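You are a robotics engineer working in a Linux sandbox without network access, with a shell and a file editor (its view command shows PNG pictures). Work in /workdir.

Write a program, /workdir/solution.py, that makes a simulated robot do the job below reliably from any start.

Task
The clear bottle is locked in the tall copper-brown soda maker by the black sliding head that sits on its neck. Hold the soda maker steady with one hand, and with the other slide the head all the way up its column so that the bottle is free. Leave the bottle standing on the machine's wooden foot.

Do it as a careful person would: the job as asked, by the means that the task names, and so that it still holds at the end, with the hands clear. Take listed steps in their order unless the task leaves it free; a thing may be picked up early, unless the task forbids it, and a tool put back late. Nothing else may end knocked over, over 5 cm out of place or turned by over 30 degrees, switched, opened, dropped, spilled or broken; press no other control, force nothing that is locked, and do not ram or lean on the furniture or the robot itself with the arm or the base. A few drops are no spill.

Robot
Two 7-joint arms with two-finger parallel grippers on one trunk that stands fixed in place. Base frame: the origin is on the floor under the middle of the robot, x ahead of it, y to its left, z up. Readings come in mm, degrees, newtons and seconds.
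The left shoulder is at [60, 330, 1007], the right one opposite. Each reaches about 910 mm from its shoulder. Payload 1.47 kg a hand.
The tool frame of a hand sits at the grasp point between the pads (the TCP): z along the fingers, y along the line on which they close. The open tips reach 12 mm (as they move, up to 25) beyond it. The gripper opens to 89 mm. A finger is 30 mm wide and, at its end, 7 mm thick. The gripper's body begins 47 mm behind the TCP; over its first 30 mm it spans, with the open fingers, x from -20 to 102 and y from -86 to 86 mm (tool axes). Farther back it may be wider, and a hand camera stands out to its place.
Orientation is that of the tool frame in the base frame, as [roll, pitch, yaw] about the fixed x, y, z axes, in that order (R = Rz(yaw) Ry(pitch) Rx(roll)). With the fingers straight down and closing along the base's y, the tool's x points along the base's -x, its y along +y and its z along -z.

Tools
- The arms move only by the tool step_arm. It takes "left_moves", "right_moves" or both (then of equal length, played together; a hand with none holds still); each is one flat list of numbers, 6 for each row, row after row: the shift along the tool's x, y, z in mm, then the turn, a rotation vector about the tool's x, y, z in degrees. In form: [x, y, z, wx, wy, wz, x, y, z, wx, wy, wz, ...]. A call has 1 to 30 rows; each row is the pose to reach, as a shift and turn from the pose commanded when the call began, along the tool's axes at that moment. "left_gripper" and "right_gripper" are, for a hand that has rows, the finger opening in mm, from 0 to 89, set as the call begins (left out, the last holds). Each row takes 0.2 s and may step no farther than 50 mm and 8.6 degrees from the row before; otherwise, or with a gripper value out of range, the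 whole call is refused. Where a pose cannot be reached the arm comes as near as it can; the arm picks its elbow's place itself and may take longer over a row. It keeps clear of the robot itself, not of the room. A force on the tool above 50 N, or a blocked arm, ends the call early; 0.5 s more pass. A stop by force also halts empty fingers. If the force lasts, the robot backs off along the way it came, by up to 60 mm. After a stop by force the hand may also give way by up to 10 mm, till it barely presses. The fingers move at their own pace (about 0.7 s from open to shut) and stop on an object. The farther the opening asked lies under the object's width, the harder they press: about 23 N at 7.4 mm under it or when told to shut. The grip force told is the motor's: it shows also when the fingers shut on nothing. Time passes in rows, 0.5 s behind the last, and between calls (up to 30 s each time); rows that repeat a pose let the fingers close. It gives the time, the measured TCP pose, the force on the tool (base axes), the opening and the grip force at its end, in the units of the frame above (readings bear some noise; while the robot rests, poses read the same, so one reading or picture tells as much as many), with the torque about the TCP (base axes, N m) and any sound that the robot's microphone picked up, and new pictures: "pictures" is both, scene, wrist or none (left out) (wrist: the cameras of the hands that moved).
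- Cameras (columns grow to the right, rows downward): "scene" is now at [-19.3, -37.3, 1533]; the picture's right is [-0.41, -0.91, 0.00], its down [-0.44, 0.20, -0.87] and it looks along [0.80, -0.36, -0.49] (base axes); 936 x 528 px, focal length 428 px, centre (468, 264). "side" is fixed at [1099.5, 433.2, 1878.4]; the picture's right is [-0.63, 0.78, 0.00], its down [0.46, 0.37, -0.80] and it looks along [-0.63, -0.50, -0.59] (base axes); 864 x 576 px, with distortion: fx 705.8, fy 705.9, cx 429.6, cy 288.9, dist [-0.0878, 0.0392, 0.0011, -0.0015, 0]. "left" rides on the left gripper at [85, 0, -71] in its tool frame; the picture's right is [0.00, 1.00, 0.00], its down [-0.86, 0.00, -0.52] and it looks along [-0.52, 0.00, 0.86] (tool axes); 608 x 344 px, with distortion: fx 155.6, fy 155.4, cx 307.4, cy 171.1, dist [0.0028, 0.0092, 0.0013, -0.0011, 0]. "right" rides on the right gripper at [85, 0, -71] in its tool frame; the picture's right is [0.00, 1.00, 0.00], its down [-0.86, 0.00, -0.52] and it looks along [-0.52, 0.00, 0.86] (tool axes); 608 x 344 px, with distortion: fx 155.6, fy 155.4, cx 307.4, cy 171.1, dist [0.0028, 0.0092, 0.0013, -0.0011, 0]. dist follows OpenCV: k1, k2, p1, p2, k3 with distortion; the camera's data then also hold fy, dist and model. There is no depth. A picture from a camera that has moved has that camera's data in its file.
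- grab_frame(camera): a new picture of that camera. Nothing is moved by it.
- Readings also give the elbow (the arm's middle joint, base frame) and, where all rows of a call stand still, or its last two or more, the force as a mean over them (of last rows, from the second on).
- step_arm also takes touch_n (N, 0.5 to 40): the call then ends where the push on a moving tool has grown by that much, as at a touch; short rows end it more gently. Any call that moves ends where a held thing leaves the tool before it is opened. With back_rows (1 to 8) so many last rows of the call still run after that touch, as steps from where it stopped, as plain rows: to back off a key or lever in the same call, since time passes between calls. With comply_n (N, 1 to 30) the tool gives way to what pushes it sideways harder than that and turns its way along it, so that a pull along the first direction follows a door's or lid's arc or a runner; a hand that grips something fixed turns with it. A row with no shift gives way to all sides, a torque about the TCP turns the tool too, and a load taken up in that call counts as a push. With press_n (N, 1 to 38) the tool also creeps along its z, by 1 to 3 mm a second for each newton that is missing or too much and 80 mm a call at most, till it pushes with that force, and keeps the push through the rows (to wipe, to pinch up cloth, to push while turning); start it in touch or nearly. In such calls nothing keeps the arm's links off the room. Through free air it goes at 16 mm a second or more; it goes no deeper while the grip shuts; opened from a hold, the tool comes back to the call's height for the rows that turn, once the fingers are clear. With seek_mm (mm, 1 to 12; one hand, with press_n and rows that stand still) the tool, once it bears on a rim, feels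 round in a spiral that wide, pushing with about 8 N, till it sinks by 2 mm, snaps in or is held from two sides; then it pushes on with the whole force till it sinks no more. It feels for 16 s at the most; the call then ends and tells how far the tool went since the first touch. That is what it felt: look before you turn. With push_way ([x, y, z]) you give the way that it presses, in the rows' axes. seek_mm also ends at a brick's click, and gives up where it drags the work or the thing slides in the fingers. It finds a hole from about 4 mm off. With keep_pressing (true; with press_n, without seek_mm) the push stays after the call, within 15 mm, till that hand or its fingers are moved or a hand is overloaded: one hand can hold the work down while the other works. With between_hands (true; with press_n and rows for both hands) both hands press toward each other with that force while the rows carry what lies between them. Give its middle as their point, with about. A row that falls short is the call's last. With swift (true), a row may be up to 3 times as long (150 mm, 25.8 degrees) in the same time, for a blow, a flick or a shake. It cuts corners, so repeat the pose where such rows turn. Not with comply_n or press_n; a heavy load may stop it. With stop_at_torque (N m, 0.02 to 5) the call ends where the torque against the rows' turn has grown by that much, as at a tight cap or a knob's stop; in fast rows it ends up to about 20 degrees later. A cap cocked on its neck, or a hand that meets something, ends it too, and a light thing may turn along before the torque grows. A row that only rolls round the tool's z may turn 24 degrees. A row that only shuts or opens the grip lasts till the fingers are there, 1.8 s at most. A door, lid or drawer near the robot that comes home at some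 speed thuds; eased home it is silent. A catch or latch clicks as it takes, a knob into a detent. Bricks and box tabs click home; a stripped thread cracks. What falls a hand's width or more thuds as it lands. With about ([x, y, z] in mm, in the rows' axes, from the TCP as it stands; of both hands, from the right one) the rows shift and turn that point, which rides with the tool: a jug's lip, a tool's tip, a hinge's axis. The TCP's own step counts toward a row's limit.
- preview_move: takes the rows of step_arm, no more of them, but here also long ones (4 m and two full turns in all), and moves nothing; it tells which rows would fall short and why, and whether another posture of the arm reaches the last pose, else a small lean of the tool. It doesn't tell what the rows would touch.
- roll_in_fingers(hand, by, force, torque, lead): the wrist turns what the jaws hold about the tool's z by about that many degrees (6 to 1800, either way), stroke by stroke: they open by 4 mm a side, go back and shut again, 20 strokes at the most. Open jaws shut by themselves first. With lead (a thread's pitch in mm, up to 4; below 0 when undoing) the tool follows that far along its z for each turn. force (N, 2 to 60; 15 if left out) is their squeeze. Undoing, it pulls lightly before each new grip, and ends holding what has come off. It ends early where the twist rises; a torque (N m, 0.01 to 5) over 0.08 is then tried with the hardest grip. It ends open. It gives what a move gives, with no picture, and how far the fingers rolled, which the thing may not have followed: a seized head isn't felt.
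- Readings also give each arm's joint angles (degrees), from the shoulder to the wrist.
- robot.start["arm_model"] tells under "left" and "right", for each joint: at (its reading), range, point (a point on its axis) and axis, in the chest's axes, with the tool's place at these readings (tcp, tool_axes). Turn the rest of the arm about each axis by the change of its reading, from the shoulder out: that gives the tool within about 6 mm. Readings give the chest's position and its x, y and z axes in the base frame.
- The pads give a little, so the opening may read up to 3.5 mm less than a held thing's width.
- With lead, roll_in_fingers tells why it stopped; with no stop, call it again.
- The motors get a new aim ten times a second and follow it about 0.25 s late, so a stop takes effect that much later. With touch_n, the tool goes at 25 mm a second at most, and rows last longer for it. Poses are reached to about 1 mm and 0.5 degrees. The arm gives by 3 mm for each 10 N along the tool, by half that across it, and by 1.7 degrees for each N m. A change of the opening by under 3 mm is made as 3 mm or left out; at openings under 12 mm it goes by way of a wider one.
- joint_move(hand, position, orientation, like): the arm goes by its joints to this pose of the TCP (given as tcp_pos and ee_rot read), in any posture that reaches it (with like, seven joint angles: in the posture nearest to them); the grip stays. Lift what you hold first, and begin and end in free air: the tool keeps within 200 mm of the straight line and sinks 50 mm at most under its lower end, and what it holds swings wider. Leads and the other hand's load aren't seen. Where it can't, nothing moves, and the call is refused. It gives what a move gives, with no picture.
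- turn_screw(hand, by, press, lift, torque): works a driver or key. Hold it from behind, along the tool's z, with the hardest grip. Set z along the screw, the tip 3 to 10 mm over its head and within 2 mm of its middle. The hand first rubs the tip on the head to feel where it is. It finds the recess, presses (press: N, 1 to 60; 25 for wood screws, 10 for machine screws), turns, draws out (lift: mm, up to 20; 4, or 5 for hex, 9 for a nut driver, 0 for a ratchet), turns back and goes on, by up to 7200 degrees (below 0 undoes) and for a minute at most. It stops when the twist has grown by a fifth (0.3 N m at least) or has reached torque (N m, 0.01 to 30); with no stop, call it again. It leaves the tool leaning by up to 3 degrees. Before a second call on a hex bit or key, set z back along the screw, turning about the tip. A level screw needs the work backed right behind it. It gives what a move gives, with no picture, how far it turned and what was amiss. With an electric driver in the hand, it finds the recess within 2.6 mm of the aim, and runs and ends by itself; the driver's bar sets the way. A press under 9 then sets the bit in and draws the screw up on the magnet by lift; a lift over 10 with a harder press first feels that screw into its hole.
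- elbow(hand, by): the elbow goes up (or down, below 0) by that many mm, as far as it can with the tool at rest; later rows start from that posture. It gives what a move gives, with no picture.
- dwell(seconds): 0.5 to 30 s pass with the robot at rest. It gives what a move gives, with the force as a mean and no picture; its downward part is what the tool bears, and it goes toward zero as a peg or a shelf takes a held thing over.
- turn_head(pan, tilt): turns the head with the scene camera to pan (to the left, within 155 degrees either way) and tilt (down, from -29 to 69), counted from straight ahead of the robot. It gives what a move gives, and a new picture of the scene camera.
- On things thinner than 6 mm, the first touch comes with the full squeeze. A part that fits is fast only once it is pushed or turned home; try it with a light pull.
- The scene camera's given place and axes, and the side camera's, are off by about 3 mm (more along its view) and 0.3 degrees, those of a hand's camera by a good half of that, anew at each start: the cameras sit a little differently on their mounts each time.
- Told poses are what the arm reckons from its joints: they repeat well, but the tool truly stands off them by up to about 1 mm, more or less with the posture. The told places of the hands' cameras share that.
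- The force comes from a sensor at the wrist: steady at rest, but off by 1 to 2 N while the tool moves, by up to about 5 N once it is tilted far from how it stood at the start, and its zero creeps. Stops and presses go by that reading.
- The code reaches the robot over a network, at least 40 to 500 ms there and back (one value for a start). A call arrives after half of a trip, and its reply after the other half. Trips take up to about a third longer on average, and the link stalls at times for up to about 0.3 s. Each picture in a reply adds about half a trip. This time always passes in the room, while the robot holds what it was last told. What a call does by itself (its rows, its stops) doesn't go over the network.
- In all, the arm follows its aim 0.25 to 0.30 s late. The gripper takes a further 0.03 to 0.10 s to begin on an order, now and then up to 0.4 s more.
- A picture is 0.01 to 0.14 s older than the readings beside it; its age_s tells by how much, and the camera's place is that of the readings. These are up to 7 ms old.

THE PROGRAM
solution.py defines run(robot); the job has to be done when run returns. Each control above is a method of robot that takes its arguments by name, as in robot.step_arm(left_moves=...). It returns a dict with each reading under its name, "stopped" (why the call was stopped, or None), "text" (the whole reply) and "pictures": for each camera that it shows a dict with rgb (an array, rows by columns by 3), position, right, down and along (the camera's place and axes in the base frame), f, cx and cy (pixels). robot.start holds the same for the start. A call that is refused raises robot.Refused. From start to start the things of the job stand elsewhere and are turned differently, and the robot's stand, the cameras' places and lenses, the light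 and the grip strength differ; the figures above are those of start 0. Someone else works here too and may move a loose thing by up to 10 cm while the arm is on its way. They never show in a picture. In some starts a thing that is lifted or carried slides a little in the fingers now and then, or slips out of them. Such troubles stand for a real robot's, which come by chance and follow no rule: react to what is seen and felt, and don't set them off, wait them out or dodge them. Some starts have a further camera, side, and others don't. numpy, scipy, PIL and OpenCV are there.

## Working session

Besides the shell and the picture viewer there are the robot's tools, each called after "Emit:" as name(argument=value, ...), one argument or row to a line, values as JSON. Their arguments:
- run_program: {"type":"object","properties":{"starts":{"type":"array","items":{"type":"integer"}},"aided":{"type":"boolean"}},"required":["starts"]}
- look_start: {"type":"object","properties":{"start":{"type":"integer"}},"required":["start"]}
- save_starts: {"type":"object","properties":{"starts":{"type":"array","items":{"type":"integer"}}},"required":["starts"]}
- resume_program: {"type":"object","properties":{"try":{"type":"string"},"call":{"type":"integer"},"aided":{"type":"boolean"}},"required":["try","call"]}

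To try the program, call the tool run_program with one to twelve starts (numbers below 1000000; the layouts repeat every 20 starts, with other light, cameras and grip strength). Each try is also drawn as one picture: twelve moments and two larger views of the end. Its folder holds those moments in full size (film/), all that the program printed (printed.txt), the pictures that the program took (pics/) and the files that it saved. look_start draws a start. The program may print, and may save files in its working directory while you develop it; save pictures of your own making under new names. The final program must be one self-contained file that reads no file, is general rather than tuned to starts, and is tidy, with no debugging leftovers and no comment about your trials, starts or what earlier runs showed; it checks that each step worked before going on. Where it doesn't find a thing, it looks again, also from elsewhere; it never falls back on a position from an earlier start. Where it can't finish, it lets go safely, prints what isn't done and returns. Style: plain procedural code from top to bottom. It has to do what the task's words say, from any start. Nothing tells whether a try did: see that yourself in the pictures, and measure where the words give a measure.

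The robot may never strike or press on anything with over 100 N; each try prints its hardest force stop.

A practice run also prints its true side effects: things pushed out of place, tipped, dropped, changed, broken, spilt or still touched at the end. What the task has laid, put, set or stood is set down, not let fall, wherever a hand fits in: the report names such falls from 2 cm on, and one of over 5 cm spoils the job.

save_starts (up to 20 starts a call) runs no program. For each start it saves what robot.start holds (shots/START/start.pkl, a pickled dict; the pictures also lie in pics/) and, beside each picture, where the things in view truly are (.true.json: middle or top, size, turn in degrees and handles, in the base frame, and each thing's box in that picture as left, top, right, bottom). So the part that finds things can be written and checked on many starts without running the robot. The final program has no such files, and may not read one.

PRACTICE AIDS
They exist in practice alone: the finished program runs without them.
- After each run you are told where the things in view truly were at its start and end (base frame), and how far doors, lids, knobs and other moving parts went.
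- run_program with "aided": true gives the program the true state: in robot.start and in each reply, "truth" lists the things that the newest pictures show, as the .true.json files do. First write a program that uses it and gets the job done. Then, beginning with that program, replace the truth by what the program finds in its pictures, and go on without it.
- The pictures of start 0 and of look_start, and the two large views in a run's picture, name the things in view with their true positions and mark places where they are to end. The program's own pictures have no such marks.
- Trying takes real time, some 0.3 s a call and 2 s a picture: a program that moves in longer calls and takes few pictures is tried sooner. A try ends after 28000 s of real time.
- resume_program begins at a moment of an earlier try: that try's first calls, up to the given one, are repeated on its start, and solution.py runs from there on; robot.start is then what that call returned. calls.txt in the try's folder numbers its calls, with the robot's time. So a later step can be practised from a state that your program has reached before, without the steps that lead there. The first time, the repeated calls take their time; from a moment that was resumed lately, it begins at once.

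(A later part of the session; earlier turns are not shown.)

Emit:
run_program(
  starts=[120,121,122,123,124,125,126,127,128,129],
)

```text
start 120: the program ran to its end; ended at 115 s after 46 calls; force stops 0; side effects: none; picture: runs/025_start120/film.png
truly, at the start (base frame, mm): soda maker middle [748.0, -217.0, 1144.0], turned -118.0 degrees; soda maker head middle [718.0, -201.0, 1158.0], slid to 152.0 (shut 0.0, open 155.0); soda bottle middle [708.0, -196.0, 1028.0], turned -28.0 degrees; gas button middle [726.0, -205.0, 1189.0], slid to -0.0 (shut 0.0, open 6.0); sponge middle [620.0, 80.0, 926.0]
truly, at the end (base frame, mm): soda maker middle [745.0, -223.0, 1144.0], turned -115.0 degrees; soda maker head middle [714.0, -209.0, 1310.0], slid to 0.1 (shut 0.0, open 155.0); soda bottle middle [704.0, -204.0, 1028.0], turned -25.0 degrees; toaster lever middle [831.0, -460.0, 1036.0], slid to -0.0 (shut 0.0, open 76.0); gas button middle [722.0, -212.0, 1341.0], slid to -0.0 (shut 0.0, open 6.0); toaster middle [862.0, -460.0, 1005.0], turned -90.0 degrees; toaster browning dial middle [722.0, -490.0, 948.0], turned to 100.0 degrees (shut 0.0, open 250.0); dishwasher stop cock middle [1074.0, -260.0, 1090.0], turned to 0.0 degrees (shut 0.0, open 90.0); baby bottle middle [630.0, -680.0, 992.0], turned -90.0 degrees; toaster cord middle [1083.0, -412.0, 940.0]; toaster plug middle [1138.0, -400.0, 1060.0], turned -90.0 degrees; bottle warmer middle [794.0, -740.0, 957.0], turned -90.0 degrees; sponge middle [620.0, 80.0, 926.0]; bottle warmer switch middle [724.0, -762.0, 937.0], turned to -10.0 degrees (shut -10.0, open 10.0); empty baby bottle middle [630.0, -770.0, 992.0], turned -90.0 degrees
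truly, parts that move: soda maker head slides from 0 (shut) to 155 (open) mm: 152 at the start, -0 to 152 on the way, 0.1 at the end; gas button slides from 0 (shut) to 6 (open) mm: -0 at the start, -0 to -0 on the way, -0 at the end; toaster lever slides from 0 (shut) to 76 (open) mm: -0 at the start, -0 to -0 on the way, -0 at the end; toaster cancel button slides from 0 (shut) to 2 (open) mm: -0 at the start, -0 to -0 on the way, -0 at the end; toaster browning dial turns from 0 (shut) to 250 (open) degrees: 100 at the start, 100 to 100 on the way, 100 at the end; dishwasher stop cock turns from 0 (shut) to 90 (open) degrees: 0 at the start, 0 to 0 on the way, 0 at the end; bottle warmer switch turns from -10 (shut) to 10 (open) degrees: -10 at the start, -10 to -10 on the way, -10 at the end; dishwasher program dial turns from 0 (shut) to 240 (open) degrees: 0 at the start, 0 to 0 on the way, 0 at the end
Done: the head is all the way up and the bottle stands free on the foot.

start 121: the program ran to its end; ended at 104 s after 45 calls; force stops 0; side effects: none; picture: runs/025_start121/film.png
truly, at the start (base frame, mm): soda maker middle [739.0, -113.0, 1144.0], turned -99.0 degrees; soda maker head middle [705.0, -108.0, 1158.0], slid to 152.0 (shut 0.0, open 155.0); soda bottle middle [694.0, -106.0, 1028.0], turned -9.0 degrees; sponge middle [620.0, 130.0, 926.0]; gas button middle [714.0, -109.0, 1189.0], slid to -0.0 (shut 0.0, open 6.0)
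truly, at the end (base frame, mm): soda maker middle [735.0, -114.0, 1144.0], turned -100.0 degrees; soda maker head middle [702.0, -109.0, 1310.0], slid to 0.1 (shut 0.0, open 155.0); soda bottle middle [691.0, -107.0, 1028.0], turned -10.0 degrees; gas button middle [710.0, -110.0, 1341.0], slid to -0.0 (shut 0.0, open 6.0); toaster lever middle [831.0, -410.0, 1036.0], slid to -0.0 (shut 0.0, open 76.0); toaster middle [862.0, -410.0, 1005.0], turned -90.0 degrees; toaster browning dial middle [722.0, -440.0, 948.0], turned to 100.0 degrees (shut 0.0, open 250.0); dishwasher stop cock middle [1074.0, -210.0, 1090.0], turned to 0.0 degrees (shut 0.0, open 90.0); toaster plug middle [1138.0, -350.0, 1060.0], turned -90.0 degrees; toaster cord middle [1083.0, -362.0, 940.0]; dishwasher start button middle [532.0, -340.0, 771.0], slid to -0.0 (shut 0.0, open 2.0); baby bottle middle [630.0, -630.0, 992.0], turned -90.0 degrees; sponge middle [620.0, 130.0, 926.0]
truly, parts that move: soda maker head slides from 0 (shut) to 155 (open) mm: 152 at the start, -0 to 152 on the way, 0.1 at the end; gas button slides from 0 (shut) to 6 (open) mm: -0 at the start, -0 to -0 on the way, -0 at the end; toaster lever slides from 0 (shut) to 76 (open) mm: -0 at the start, -0 to -0 on the way, -0 at the end; toaster browning dial turns from 0 (shut) to 250 (open) degrees: 100 at the start, 100 to 100 on the way, 100 at the end; dishwasher stop cock turns from 0 (shut) to 90 (open) degrees: 0 at the start, 0 to 0 on the way, 0 at the end; dishwasher start button slides from 0 (shut) to 2 (open) mm: -0 at the start, -0 to -0 on the way, -0 at the end; dishwasher program dial turns from 0 (shut) to 240 (open) degrees: 0 at the start, 0 to 0 on the way, 0 at the end; toaster cancel button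 slides from 0 (shut) to 2 (open) mm: -0 at the start, -0 to -0 on the way, -0 at the end
Done: the head is all the way up and the bottle stands free on the foot.

start 122: the program ran to its end; ended at 114 s after 43 calls; force stops 0; side effects: none; picture: runs/025_start122/film.png
truly, at the start (base frame, mm): soda maker middle [617.0, -37.0, 1144.0], turned -113.0 degrees; soda maker head middle [586.0, -24.0, 1158.0], slid to 152.0 (shut 0.0, open 155.0); soda bottle middle [575.0, -20.0, 1028.0], turned -22.0 degrees; gas button middle [594.0, -27.0, 1189.0], slid to -0.0 (shut 0.0, open 6.0)
truly, at the end (base frame, mm): soda maker middle [617.0, -37.0, 1144.0], turned -115.0 degrees; soda maker head middle [586.0, -23.0, 1310.0], slid to 0.1 (shut 0.0, open 155.0); soda bottle middle [576.0, -18.0, 1028.0], turned -25.0 degrees; gas button middle [594.0, -26.0, 1341.0], slid to -0.0 (shut 0.0, open 6.0); toaster cancel button middle [725.0, -380.0, 948.0], slid to -0.0 (shut 0.0, open 2.0); toaster browning dial middle [722.0, -440.0, 948.0], turned to 100.0 degrees (shut 0.0, open 250.0); toaster middle [862.0, -410.0, 1005.0], turned -90.0 degrees; sponge middle [620.0, 130.0, 926.0]; dishwasher program dial middle [523.0, -60.0, 777.0], turned to 0.0 degrees (shut 0.0, open 240.0); dishwasher stop cock middle [1074.0, -210.0, 1090.0], turned to 0.0 degrees (shut 0.0, open 90.0)
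truly, parts that move: soda maker head slides from 0 (shut) to 155 (open) mm: 152 at the start, -0 to 152 on the way, 0.1 at the end; gas button slides from 0 (shut) to 6 (open) mm: -0 at the start, -0 to -0 on the way, -0 at the end; toaster browning dial turns from 0 (shut) to 250 (open) degrees: 100 at the start, 100 to 100 on the way, 100 at the end; toaster lever slides from 0 (shut) to 76 (open) mm: -0 at the start, -0 to -0 on the way, -0 at the end; dishwasher program dial turns from 0 (shut) to 240 (open) degrees: 0 at the start, 0 to 0 on the way, 0 at the end; dishwasher stop cock turns from 0 (shut) to 90 (open) degrees: 0 at the start, 0 to 0 on the way, 0 at the end; toaster cancel button slides from 0 (shut) to 2 (open) mm: -0 at the start, -0 to -0 on the way, -0 at the end; dishwasher power button slides from 0 (shut) to 2 (open) mm: -0 at the start, -0 to -0 on the way, -0 at the end
Done: the head is all the way up and the bottle stands free on the foot.

start 123: the program ran to its end; ended at 111 s after 45 calls; force stops 0; side effects: none; picture: runs/025_start123/film.png
truly, at the start (base frame, mm): soda maker middle [782.0, -13.0, 1144.0], turned -105.0 degrees; soda maker head middle [749.0, -4.0, 1158.0], slid to 152.0 (shut 0.0, open 155.0); soda bottle middle [738.0, -1.0, 1028.0], turned -15.0 degrees
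truly, at the end (base frame, mm): soda maker middle [779.0, -10.0, 1144.0], turned -110.0 degrees; soda maker head middle [747.0, 2.0, 1310.0], slid to 0.1 (shut 0.0, open 155.0); soda bottle middle [737.0, 6.0, 1028.0], turned -20.0 degrees; gas button middle [756.0, -1.0, 1341.0], slid to -0.0 (shut 0.0, open 6.0); toaster lever middle [831.0, -410.0, 1036.0], slid to -0.0 (shut 0.0, open 76.0); toaster cancel button middle [725.0, -380.0, 948.0], slid to -0.0 (shut 0.0, open 2.0); toaster middle [862.0, -410.0, 1005.0], turned -90.0 degrees; dishwasher stop cock middle [1074.0, -210.0, 1090.0], turned to 0.0 degrees (shut 0.0, open 90.0); toaster browning dial middle [722.0, -440.0, 948.0], turned to 100.0 degrees (shut 0.0, open 250.0); sponge middle [620.0, 130.0, 926.0]; toaster plug middle [1138.0, -350.0, 1060.0], turned -90.0 degrees; dishwasher program dial middle [523.0, -60.0, 777.0], turned to 0.0 degrees (shut 0.0, open 240.0); toaster cord middle [1083.0, -362.0, 940.0]
truly, parts that move: soda maker head slides from 0 (shut) to 155 (open) mm: 152 at the start, -0 to 152 on the way, 0.1 at the end; gas button slides from 0 (shut) to 6 (open) mm: -0 at the start, -0 to -0 on the way, -0 at the end; toaster cancel button slides from 0 (shut) to 2 (open) mm: -0 at the start, -0 to -0 on the way, -0 at the end; toaster lever slides from 0 (shut) to 76 (open) mm: -0 at the start, -0 to -0 on the way, -0 at the end; dishwasher stop cock turns from 0 (shut) to 90 (open) degrees: 0 at the start, 0 to 0 on the way, 0 at the end; toaster browning dial turns from 0 (shut) to 250 (open) degrees: 100 at the start, 100 to 100 on the way, 100 at the end; dishwasher power button slides from 0 (shut) to 2 (open) mm: -0 at the start, -0 to -0 on the way, -0 at the end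; dishwasher program dial turns from 0 (shut) to 240 (open) degrees: 0 at the start, 0 to 0 on the way, 0 at the end
Done: the head is all the way up and the bottle stands free on the foot.

start 124: the program ran to its end; ended at 97 s after 43 calls; force stops 0; side effects: none; picture: runs/025_start124/film.png
truly, at the start (base frame, mm): soda maker middle [664.0, -79.0, 1144.0], turned -168.0 degrees; soda maker head middle [657.0, -46.0, 1158.0], slid to 152.0 (shut 0.0, open 155.0); soda bottle middle [654.0, -35.0, 1028.0], turned -78.0 degrees; gas button middle [659.0, -55.0, 1189.0], slid to -0.0 (shut 0.0, open 6.0)
truly, at the end (base frame, mm): soda maker middle [659.0, -79.0, 1144.0], turned -168.0 degrees; soda maker head middle [652.0, -47.0, 1310.0], slid to 0.1 (shut 0.0, open 155.0); soda bottle middle [650.0, -35.0, 1028.0], turned -78.0 degrees; gas button middle [654.0, -55.0, 1341.0], slid to -0.0 (shut 0.0, open 6.0); toaster cancel button middle [725.0, -380.0, 948.0], slid to -0.0 (shut 0.0, open 2.0); sponge middle [620.0, 130.0, 926.0]; dishwasher program dial middle [523.0, -60.0, 777.0], turned to 0.0 degrees (shut 0.0, open 240.0); toaster browning dial middle [722.0, -440.0, 948.0], turned to 100.0 degrees (shut 0.0, open 250.0); toaster lever middle [831.0, -410.0, 1036.0], slid to -0.0 (shut 0.0, open 76.0); dishwasher power button middle [532.0, 0.0, 771.0], slid to -0.0 (shut 0.0, open 2.0); toaster middle [862.0, -410.0, 1005.0], turned -90.0 degrees
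truly, parts that move: soda maker head slides from 0 (shut) to 155 (open) mm: 152 at the start, -0 to 152 on the way, 0.1 at the end; gas button slides from 0 (shut) to 6 (open) mm: -0 at the start, -0 to -0 on the way, -0 at the end; dishwasher program dial turns from 0 (shut) to 240 (open) degrees: 0 at the start, 0 to 0 on the way, 0 at the end; toaster browning dial turns from 0 (shut) to 250 (open) degrees: 100 at the start, 100 to 100 on the way, 100 at the end; toaster lever slides from 0 (shut) to 76 (open) mm: -0 at the start, -0 to -0 on the way, -0 at the end; toaster cancel button slides from 0 (shut) to 2 (open) mm: -0 at the start, -0 to -0 on the way, -0 at the end; dishwasher power button slides from 0 (shut) to 2 (open) mm: -0 at the start, -0 to -0 on the way, -0 at the end; dishwasher start button slides from 0 (shut) to 2 (open) mm: -0 at the start, -0 to -0 on the way, -0 at the end
Done: the head is all the way up and the bottle stands free on the foot.

start 125: the program ran to its end; ended at 111 s after 41 calls; force stops 0; side effects: none; picture: runs/025_start125/film.png
truly, at the start (base frame, mm): soda maker middle [630.0, -68.0, 1144.0], turned -19.0 degrees; soda maker head middle [619.0, -100.0, 1158.0], slid to 152.0 (shut 0.0, open 155.0); soda bottle middle [615.0, -111.0, 1028.0], turned 70.0 degrees; gas button middle [622.0, -92.0, 1189.0], slid to -0.0 (shut 0.0, open 6.0)
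truly, at the end (base frame, mm): soda maker middle [634.0, -68.0, 1144.0], turned -15.0 degrees; soda maker head middle [625.0, -101.0, 1310.0], slid to 0.1 (shut 0.0, open 155.0); soda bottle middle [622.0, -112.0, 1028.0], turned 75.0 degrees; gas button middle [627.0, -93.0, 1341.0], slid to -0.0 (shut 0.0, open 6.0); sponge middle [620.0, 130.0, 926.0]; dishwasher power button middle [532.0, 0.0, 771.0], slid to -0.0 (shut 0.0, open 2.0); dishwasher program dial middle [523.0, -60.0, 777.0], turned to 0.0 degrees (shut 0.0, open 240.0); toaster lever middle [831.0, -410.0, 1036.0], slid to -0.0 (shut 0.0, open 76.0); toaster browning dial middle [722.0, -440.0, 948.0], turned to 100.0 degrees (shut 0.0, open 250.0)
truly, parts that move: soda maker head slides from 0 (shut) to 155 (open) mm: 152 at the start, -0 to 152 on the way, 0.1 at the end; gas button slides from 0 (shut) to 6 (open) mm: -0 at the start, -0 to -0 on the way, -0 at the end; dishwasher power button slides from 0 (shut) to 2 (open) mm: -0 at the start, -0 to -0 on the way, -0 at the end; dishwasher program dial turns from 0 (shut) to 240 (open) degrees: 0 at the start, 0 to 0 on the way, 0 at the end; toaster lever slides from 0 (shut) to 76 (open) mm: -0 at the start, -0 to -0 on the way, -0 at the end; toaster browning dial turns from 0 (shut) to 250 (open) degrees: 100 at the start, 100 to 100 on the way, 100 at the end; dishwasher start button slides from 0 (shut) to 2 (open) mm: -0 at the start, -0 to -0 on the way, -0 at the end
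Done: the head is all the way up and the bottle stands free on the foot.

start 126: the program ran to its end; ended at 105 s after 44 calls; force stops 0; side effects: none; picture: runs/025_start126/film.png
truly, at the start (base frame, mm): soda maker middle [728.0, -75.0, 1144.0], turned -119.0 degrees; soda maker head middle [698.0, -59.0, 1158.0], slid to 152.0 (shut 0.0, open 155.0); soda bottle middle [688.0, -54.0, 1028.0], turned -28.0 degrees
truly, at the end (base frame, mm): soda maker middle [714.0, -88.0, 1144.0], turned -110.0 degrees; soda maker head middle [683.0, -77.0, 1310.0], slid to 0.2 (shut 0.0, open 155.0); soda bottle middle [672.0, -73.0, 1028.0], turned -20.0 degrees; gas button middle [691.0, -80.0, 1341.0], slid to -0.0 (shut 0.0, open 6.0); toaster cancel button middle [725.0, -380.0, 948.0], slid to -0.0 (shut 0.0, open 2.0); toaster middle [862.0, -410.0, 1005.0], turned -90.0 degrees; toaster browning dial middle [722.0, -440.0, 948.0], turned to 100.0 degrees (shut 0.0, open 250.0); dishwasher stop cock middle [1074.0, -210.0, 1090.0], turned to 0.0 degrees (shut 0.0, open 90.0); sponge middle [620.0, 130.0, 926.0]; dishwasher start button middle [532.0, -340.0, 771.0], slid to -0.0 (shut 0.0, open 2.0); dishwasher program dial middle [523.0, -60.0, 777.0], turned to 0.0 degrees (shut 0.0, open 240.0); toaster cord middle [1083.0, -362.0, 940.0]; toaster plug middle [1138.0, -350.0, 1060.0], turned -90.0 degrees; baby bottle middle [630.0, -630.0, 992.0], turned -90.0 degrees
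truly, parts that move: soda maker head slides from 0 (shut) to 155 (open) mm: 152 at the start, -0 to 152 on the way, 0.2 at the end; gas button slides from 0 (shut) to 6 (open) mm: -0 at the start, -0 to -0 on the way, -0 at the end; toaster lever slides from 0 (shut) to 76 (open) mm: -0 at the start, -0 to -0 on the way, -0 at the end; toaster browning dial turns from 0 (shut) to 250 (open) degrees: 100 at the start, 100 to 100 on the way, 100 at the end; dishwasher stop cock turns from 0 (shut) to 90 (open) degrees: 0 at the start, 0 to 0 on the way, 0 at the end; dishwasher start button slides from 0 (shut) to 2 (open) mm: -0 at the start, -0 to -0 on the way, -0 at the end; dishwasher program dial turns from 0 (shut) to 240 (open) degrees: 0 at the start, 0 to 0 on the way, 0 at the end; dishwasher power button slides from 0 (shut) to 2 (open) mm: -0 at the start, -0 to -0 on the way, -0 at the end
Done: the head is all the way up and the bottle stands free on the foot.

start 127: the program ran to its end; ended at 118 s after 44 calls; force stops 0; side effects: none; picture: runs/025_start127/film.png
truly, at the start (base frame, mm): soda maker middle [609.0, -162.0, 1144.0], turned -73.0 degrees; soda maker head middle [577.0, -172.0, 1158.0], slid to 152.0 (shut 0.0, open 155.0); soda bottle middle [566.0, -175.0, 1028.0], turned 17.0 degrees; gas button middle [585.0, -169.0, 1189.0], slid to -0.0 (shut 0.0, open 6.0); sponge middle [620.0, 130.0, 926.0]
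truly, at the end (base frame, mm): soda maker middle [605.0, -161.0, 1144.0], turned -73.0 degrees; soda maker head middle [573.0, -171.0, 1310.0], slid to 0.1 (shut 0.0, open 155.0); soda bottle middle [562.0, -174.0, 1028.0], turned 17.0 degrees; gas button middle [581.0, -168.0, 1341.0], slid to -0.0 (shut 0.0, open 6.0); sponge middle [620.0, 130.0, 926.0]; dishwasher program dial middle [523.0, -60.0, 777.0], turned to 0.0 degrees (shut 0.0, open 240.0); toaster cancel button middle [725.0, -380.0, 948.0], slid to -0.0 (shut 0.0, open 2.0)
truly, parts that move: soda maker head slides from 0 (shut) to 155 (open) mm: 152 at the start, -0 to 152 on the way, 0.1 at the end; gas button slides from 0 (shut) to 6 (open) mm: -0 at the start, -0 to -0 on the way, -0 at the end; dishwasher program dial turns from 0 (shut) to 240 (open) degrees: 0 at the start, 0 to 0 on the way, 0 at the end; toaster cancel button slides from 0 (shut) to 2 (open) mm: -0 at the start, -0 to -0 on the way, -0 at the end; toaster lever slides from 0 (shut) to 76 (open) mm: -0 at the start, -0 to -0 on the way, -0 at the end; toaster browning dial turns from 0 (shut) to 250 (open) degrees: 100 at the start, 100 to 100 on the way, 100 at the end; dishwasher stop cock turns from 0 (shut) to 90 (open) degrees: 0 at the start, 0 to 0 on the way, 0 at the end; dishwasher power button slides from 0 (shut) to 2 (open) mm: -0 at the start, -0 to -0 on the way, -0 at the end
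Done: the head is all the way up and the bottle stands free on the foot.

start 128: the program ran to its end; ended at 114 s after 44 calls; force stops 0; side effects: none; picture: runs/025_start128/film.png
truly, at the start (base frame, mm): soda maker middle [618.0, -23.0, 1144.0], turned -87.0 degrees; soda maker head middle [584.0, -25.0, 1158.0], slid to 152.0 (shut 0.0, open 155.0); soda bottle middle [573.0, -25.0, 1028.0], turned 3.0 degrees; gas button middle [593.0, -24.0, 1189.0], slid to -0.0 (shut 0.0, open 6.0); sponge middle [620.0, 180.0, 926.0]
truly, at the end (base frame, mm): soda maker middle [614.0, -30.0, 1144.0], turned -83.0 degrees; soda maker head middle [580.0, -35.0, 1310.0], slid to 0.1 (shut 0.0, open 155.0); soda bottle middle [570.0, -36.0, 1028.0], turned 7.0 degrees; gas button middle [589.0, -34.0, 1341.0], slid to -0.0 (shut 0.0, open 6.0); toaster cancel button middle [725.0, -330.0, 948.0], slid to -0.0 (shut 0.0, open 2.0); toaster lever middle [831.0, -360.0, 1036.0], slid to -0.0 (shut 0.0, open 76.0); toaster browning dial middle [722.0, -390.0, 948.0], turned to 100.0 degrees (shut 0.0, open 250.0); toaster middle [862.0, -360.0, 1005.0], turned -90.0 degrees; sponge middle [620.0, 180.0, 926.0]; dishwasher start button middle [532.0, -290.0, 771.0], slid to -0.0 (shut 0.0, open 2.0); dishwasher stop cock middle [1074.0, -160.0, 1090.0], turned to 0.0 degrees (shut 0.0, open 90.0)
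truly, parts that move: soda maker head slides from 0 (shut) to 155 (open) mm: 152 at the start, -0 to 152 on the way, 0.1 at the end; gas button slides from 0 (shut) to 6 (open) mm: -0 at the start, -0 to -0 on the way, -0 at the end; toaster lever slides from 0 (shut) to 76 (open) mm: -0 at the start, -0 to -0 on the way, -0 at the end; toaster cancel button slides from 0 (shut) to 2 (open) mm: -0 at the start, -0 to -0 on the way, -0 at the end; toaster browning dial turns from 0 (shut) to 250 (open) degrees: 100 at the start, 100 to 100 on the way, 100 at the end; dishwasher stop cock turns from 0 (shut) to 90 (open) degrees: 0 at the start, 0 to 0 on the way, 0 at the end; dishwasher start button slides from 0 (shut) to 2 (open) mm: -0 at the start, -0 to -0 on the way, -0 at the end; dishwasher program dial turns from 0 (shut) to 240 (open) degrees: 0 at the start, 0 to 0 on the way, 0 at the end
Done: the head is all the way up and the bottle stands free on the foot.

start 129: the program ran to its end; ended at 104 s after 42 calls; force stops 0; side effects: none; picture: runs/025_start129/film.png
truly, at the start (base frame, mm): soda maker middle [739.0, -194.0, 1144.0], turned -89.0 degrees; soda maker head middle [705.0, -194.0, 1158.0], slid to 152.0 (shut 0.0, open 155.0); soda bottle middle [694.0, -194.0, 1028.0], turned 1.0 degrees; gas button middle [714.0, -194.0, 1189.0], slid to -0.0 (shut 0.0, open 6.0); sponge middle [620.0, 80.0, 926.0]
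truly, at the end (base frame, mm): soda maker middle [737.0, -189.0, 1144.0], turned -95.0 degrees; soda maker head middle [703.0, -186.0, 1310.0], slid to 0.1 (shut 0.0, open 155.0); soda bottle middle [692.0, -185.0, 1028.0], turned -5.0 degrees; gas button middle [712.0, -186.0, 1341.0], slid to -0.0 (shut 0.0, open 6.0); toaster lever middle [831.0, -460.0, 1036.0], slid to -0.0 (shut 0.0, open 76.0); toaster middle [862.0, -460.0, 1005.0], turned -90.0 degrees; toaster browning dial middle [722.0, -490.0, 948.0], turned to 100.0 degrees (shut 0.0, open 250.0); dishwasher stop cock middle [1074.0, -260.0, 1090.0], turned to 0.0 degrees (shut 0.0, open 90.0); toaster plug middle [1138.0, -400.0, 1060.0], turned -90.0 degrees; toaster cord middle [1083.0, -412.0, 940.0]; baby bottle middle [630.0, -680.0, 992.0], turned -90.0 degrees; dishwasher start button middle [532.0, -390.0, 771.0], slid to -0.0 (shut 0.0, open 2.0)
truly, parts that move: soda maker head slides from 0 (shut) to 155 (open) mm: 152 at the start, -0 to 152 on the way, 0.1 at the end; gas button slides from 0 (shut) to 6 (open) mm: -0 at the start, -0 to -0 on the way, -0 at the end; dishwasher program dial turns from 0 (shut) to 240 (open) degrees: 0 at the start, 0 to 0 on the way, 0 at the end; toaster cancel button slides from 0 (shut) to 2 (open) mm: -0 at the start, -0 to -0 on the way, -0 at the end; toaster browning dial turns from 0 (shut) to 250 (open) degrees: 100 at the start, 100 to 100 on the way, 100 at the end; toaster lever slides from 0 (shut) to 76 (open) mm: -0 at the start, -0 to -0 on the way, -0 at the end; dishwasher stop cock turns from 0 (shut) to 90 (open) degrees: 0 at the start, 0 to 0 on the way, 0 at the end; dishwasher start button slides from 0 (shut) to 2 (open) mm: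 -0 at the start, -0 to -0 on the way, -0 at the end
Done: the head is all the way up and the bottle stands free on the foot.
```

```bash
cd /workdir && for s in 137 139 136; do echo $s; ls runs/024_start$s/pics | grep png | grep -v scene | tr '\n' ' '; echo; awk '{printf "%s:%s%s ", $1,$2,($4=="step_arm"?"":"("$4")")}' runs/024_start$s/calls.txt; echo; done
```

```text
137
000_left.png 000_right.png 000_side.png 002_right.png 006_right.png 009_right.png 011_right.png 020_left.png 024_left.png 026_left.png 060_left.png 063_left.png 063_right.png 
1:5.2(turn_head) 2:6.5 3:34.7 4:39.0 5:40.0 6:45.5 7:46.6 8:48.9 9:50.0 10:55.4 11:57.5 12:64.9 13:69.9 14:72.8 15:73.8 16:79.7 17:83.7 18:84.8 19:87.4 20:88.5 21:91.8 22:93.1 23:95.6 24:97.3 25:99.0 26:100.6 27:102.3 28:104.2 29:106.2 30:108.1 31:109.9 32:111.8 33:113.7 34:115.6 35:117.2 36:118.9 37:120.6 38:122.3 39:124.0 40:125.7 41:127.5 42:129.4 43:131.3 44:133.2 45:135.1 46:138.1 47:139.2 48:143.3 49:146.4 50:147.5 
139
000_left.png 000_right.png 000_side.png 002_right.png 005_right.png 007_right.png 009_right.png 017_left.png 021_left.png 023_left.png 058_left.png 062_left.png 062_right.png 
1:5.1(turn_head) 2:6.0 3:20.9 4:21.8 5:25.7 6:26.5 7:29.0 8:29.8 9:34.4 10:36.1 11:43.4 12:48.9 13:49.7 14:55.0 15:57.1 16:57.9 17:60.2 18:61.2 19:64.1 20:66.0 21:68.0 22:69.4 23:70.9 24:72.3 25:73.9 26:75.6 27:77.7 28:79.3 29:81.0 30:82.6 31:84.3 32:85.7 33:87.1 34:88.6 35:90.0 36:91.5 37:92.9 38:94.3 39:96.0 40:97.6 41:99.2 42:100.9 43:102.5 44:105.5 45:108.1 46:108.9 47:113.2 48:116.0 49:116.8 
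136
000_left.png 000_right.png 000_side.png 002_right.png 006_right.png 008_right.png 010_right.png 017_left.png 019_left.png 021_left.png 048_left.png 052_left.png 052_right.png 
1:5.3(turn_head) 2:6.1 3:17.8 4:21.2 5:21.9 6:26.8 7:27.5 8:29.9 9:30.7 10:35.0 11:36.7 12:44.0 13:45.5 14:46.3 15:50.2 16:51.0 17:53.0 18:53.8 19:56.9 20:58.8 21:60.8 22:62.2 23:63.6 24:65.0 25:66.5 26:68.3 27:70.1 28:71.9 29:73.7 30:75.1 31:76.5 32:77.8 33:79.2 34:80.6 35:82.2 36:83.8 37:86.2 38:88.9 39:89.7 40:93.3 41:96.0 42:96.8 
```

View /workdir/runs/024_start137/film.png

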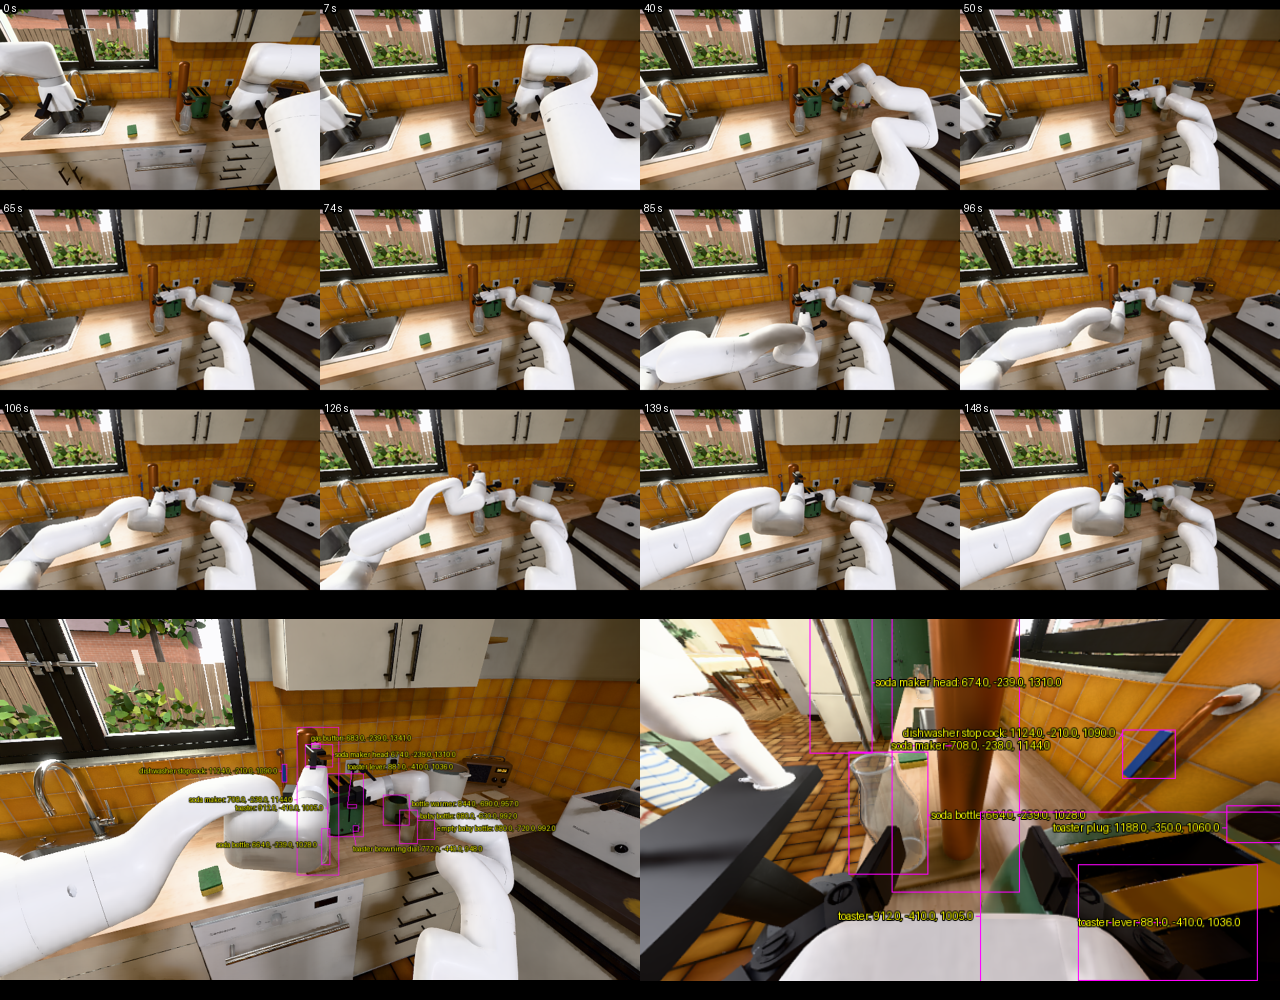

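```bash
cd /workdir && cmp solution.py runs/025_start126/solution.py && echo same; for s in runs/024_* runs/025_*; do echo -n "$(ls $s/pics | grep -c 'scene.png') "; done; echo; ls runs/025_start126/pics | grep scene.png | tr '\n' ' '; ls runs/025_start126/film | tr '\n' ' '; python - <<'E'
import cv2,glob,numpy as np
fs=sorted(glob.glob('runs/025_start126/pics/*_scene.png'))[1:]
ims=[]
for f in fs:
    im=cv2.resize(cv2.imread(f)[120:400,410:540],None,fx=1.5,fy=1.5,interpolation=cv2.INTER_CUBIC)
    cv2.line(im,(87,0),(87,420),(0,255,0),1);cv2.putText(im,f.split('/')[-1][:3],(5,20),0,0.7,(0,255,0),2);ims.append(im)
cv2.imwrite('m126.png',np.hstack(ims))
E
```

```text
same
11 11 11 11 11 11 11 11 11 11 11 11 11 11 11 11 11 11 11 11 
000_scene.png 001_scene.png 002_scene.png 005_scene.png 007_scene.png 009_scene.png 016_scene.png 018_scene.png 020_scene.png 051_scene.png 055_scene.png 00_0s.png 01_6s.png 02_18s.png 03_27s.png 04_41s.png 05_48s.png 06_57s.png 07_67s.png 08_78s.png 09_90s.png 10_103s.png 11_105s.png 
```

View /workdir/m126.png

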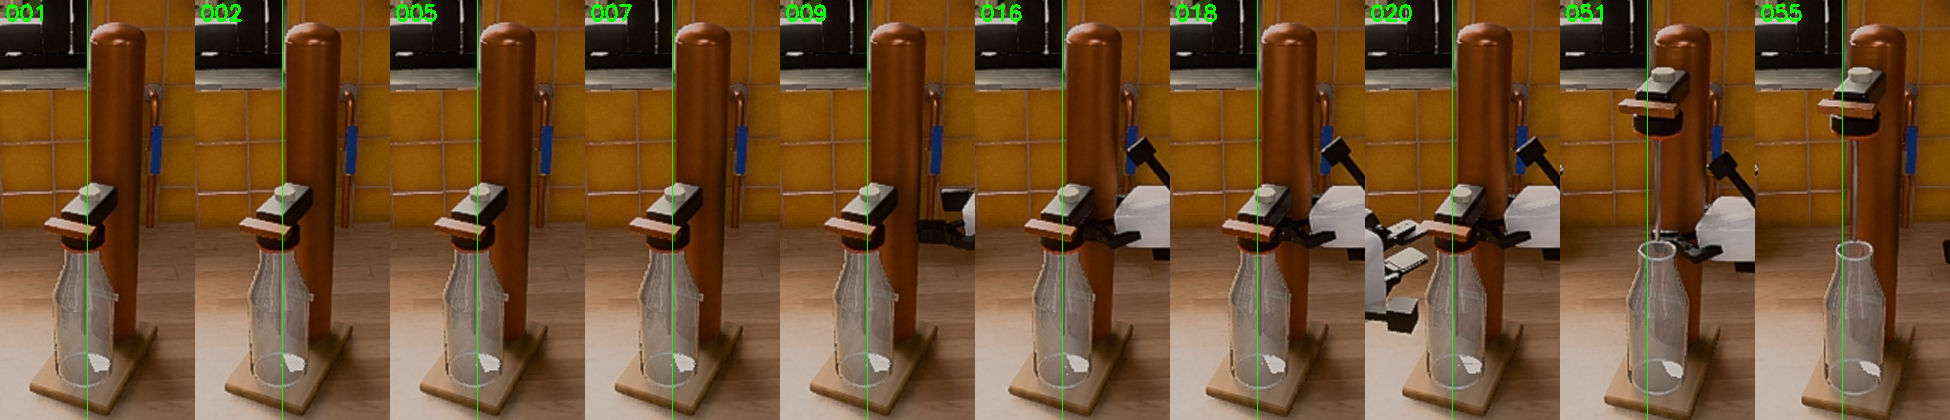

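View /workdir/runs/025_start126/film.png

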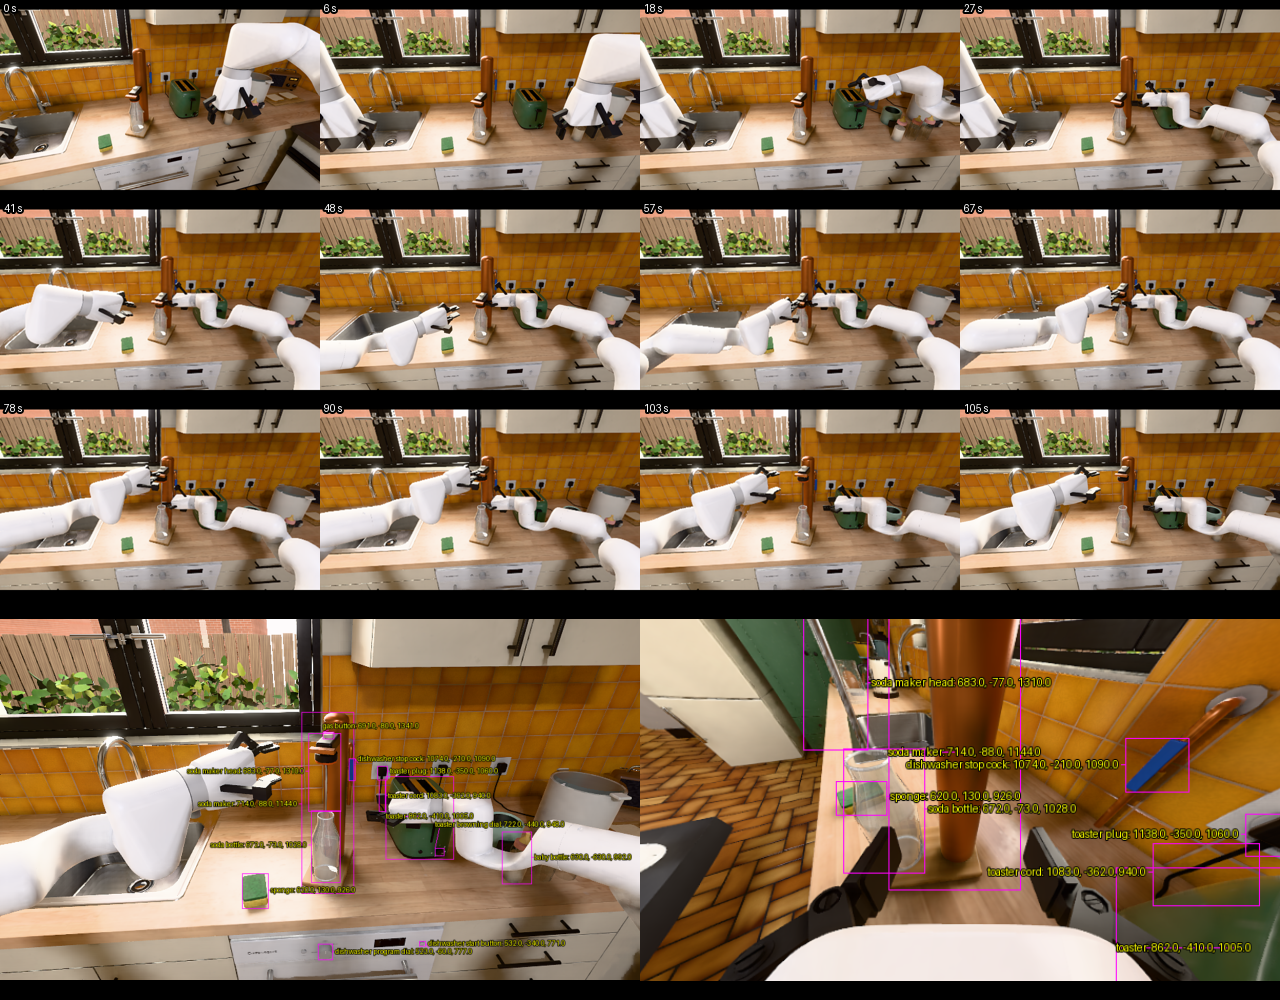

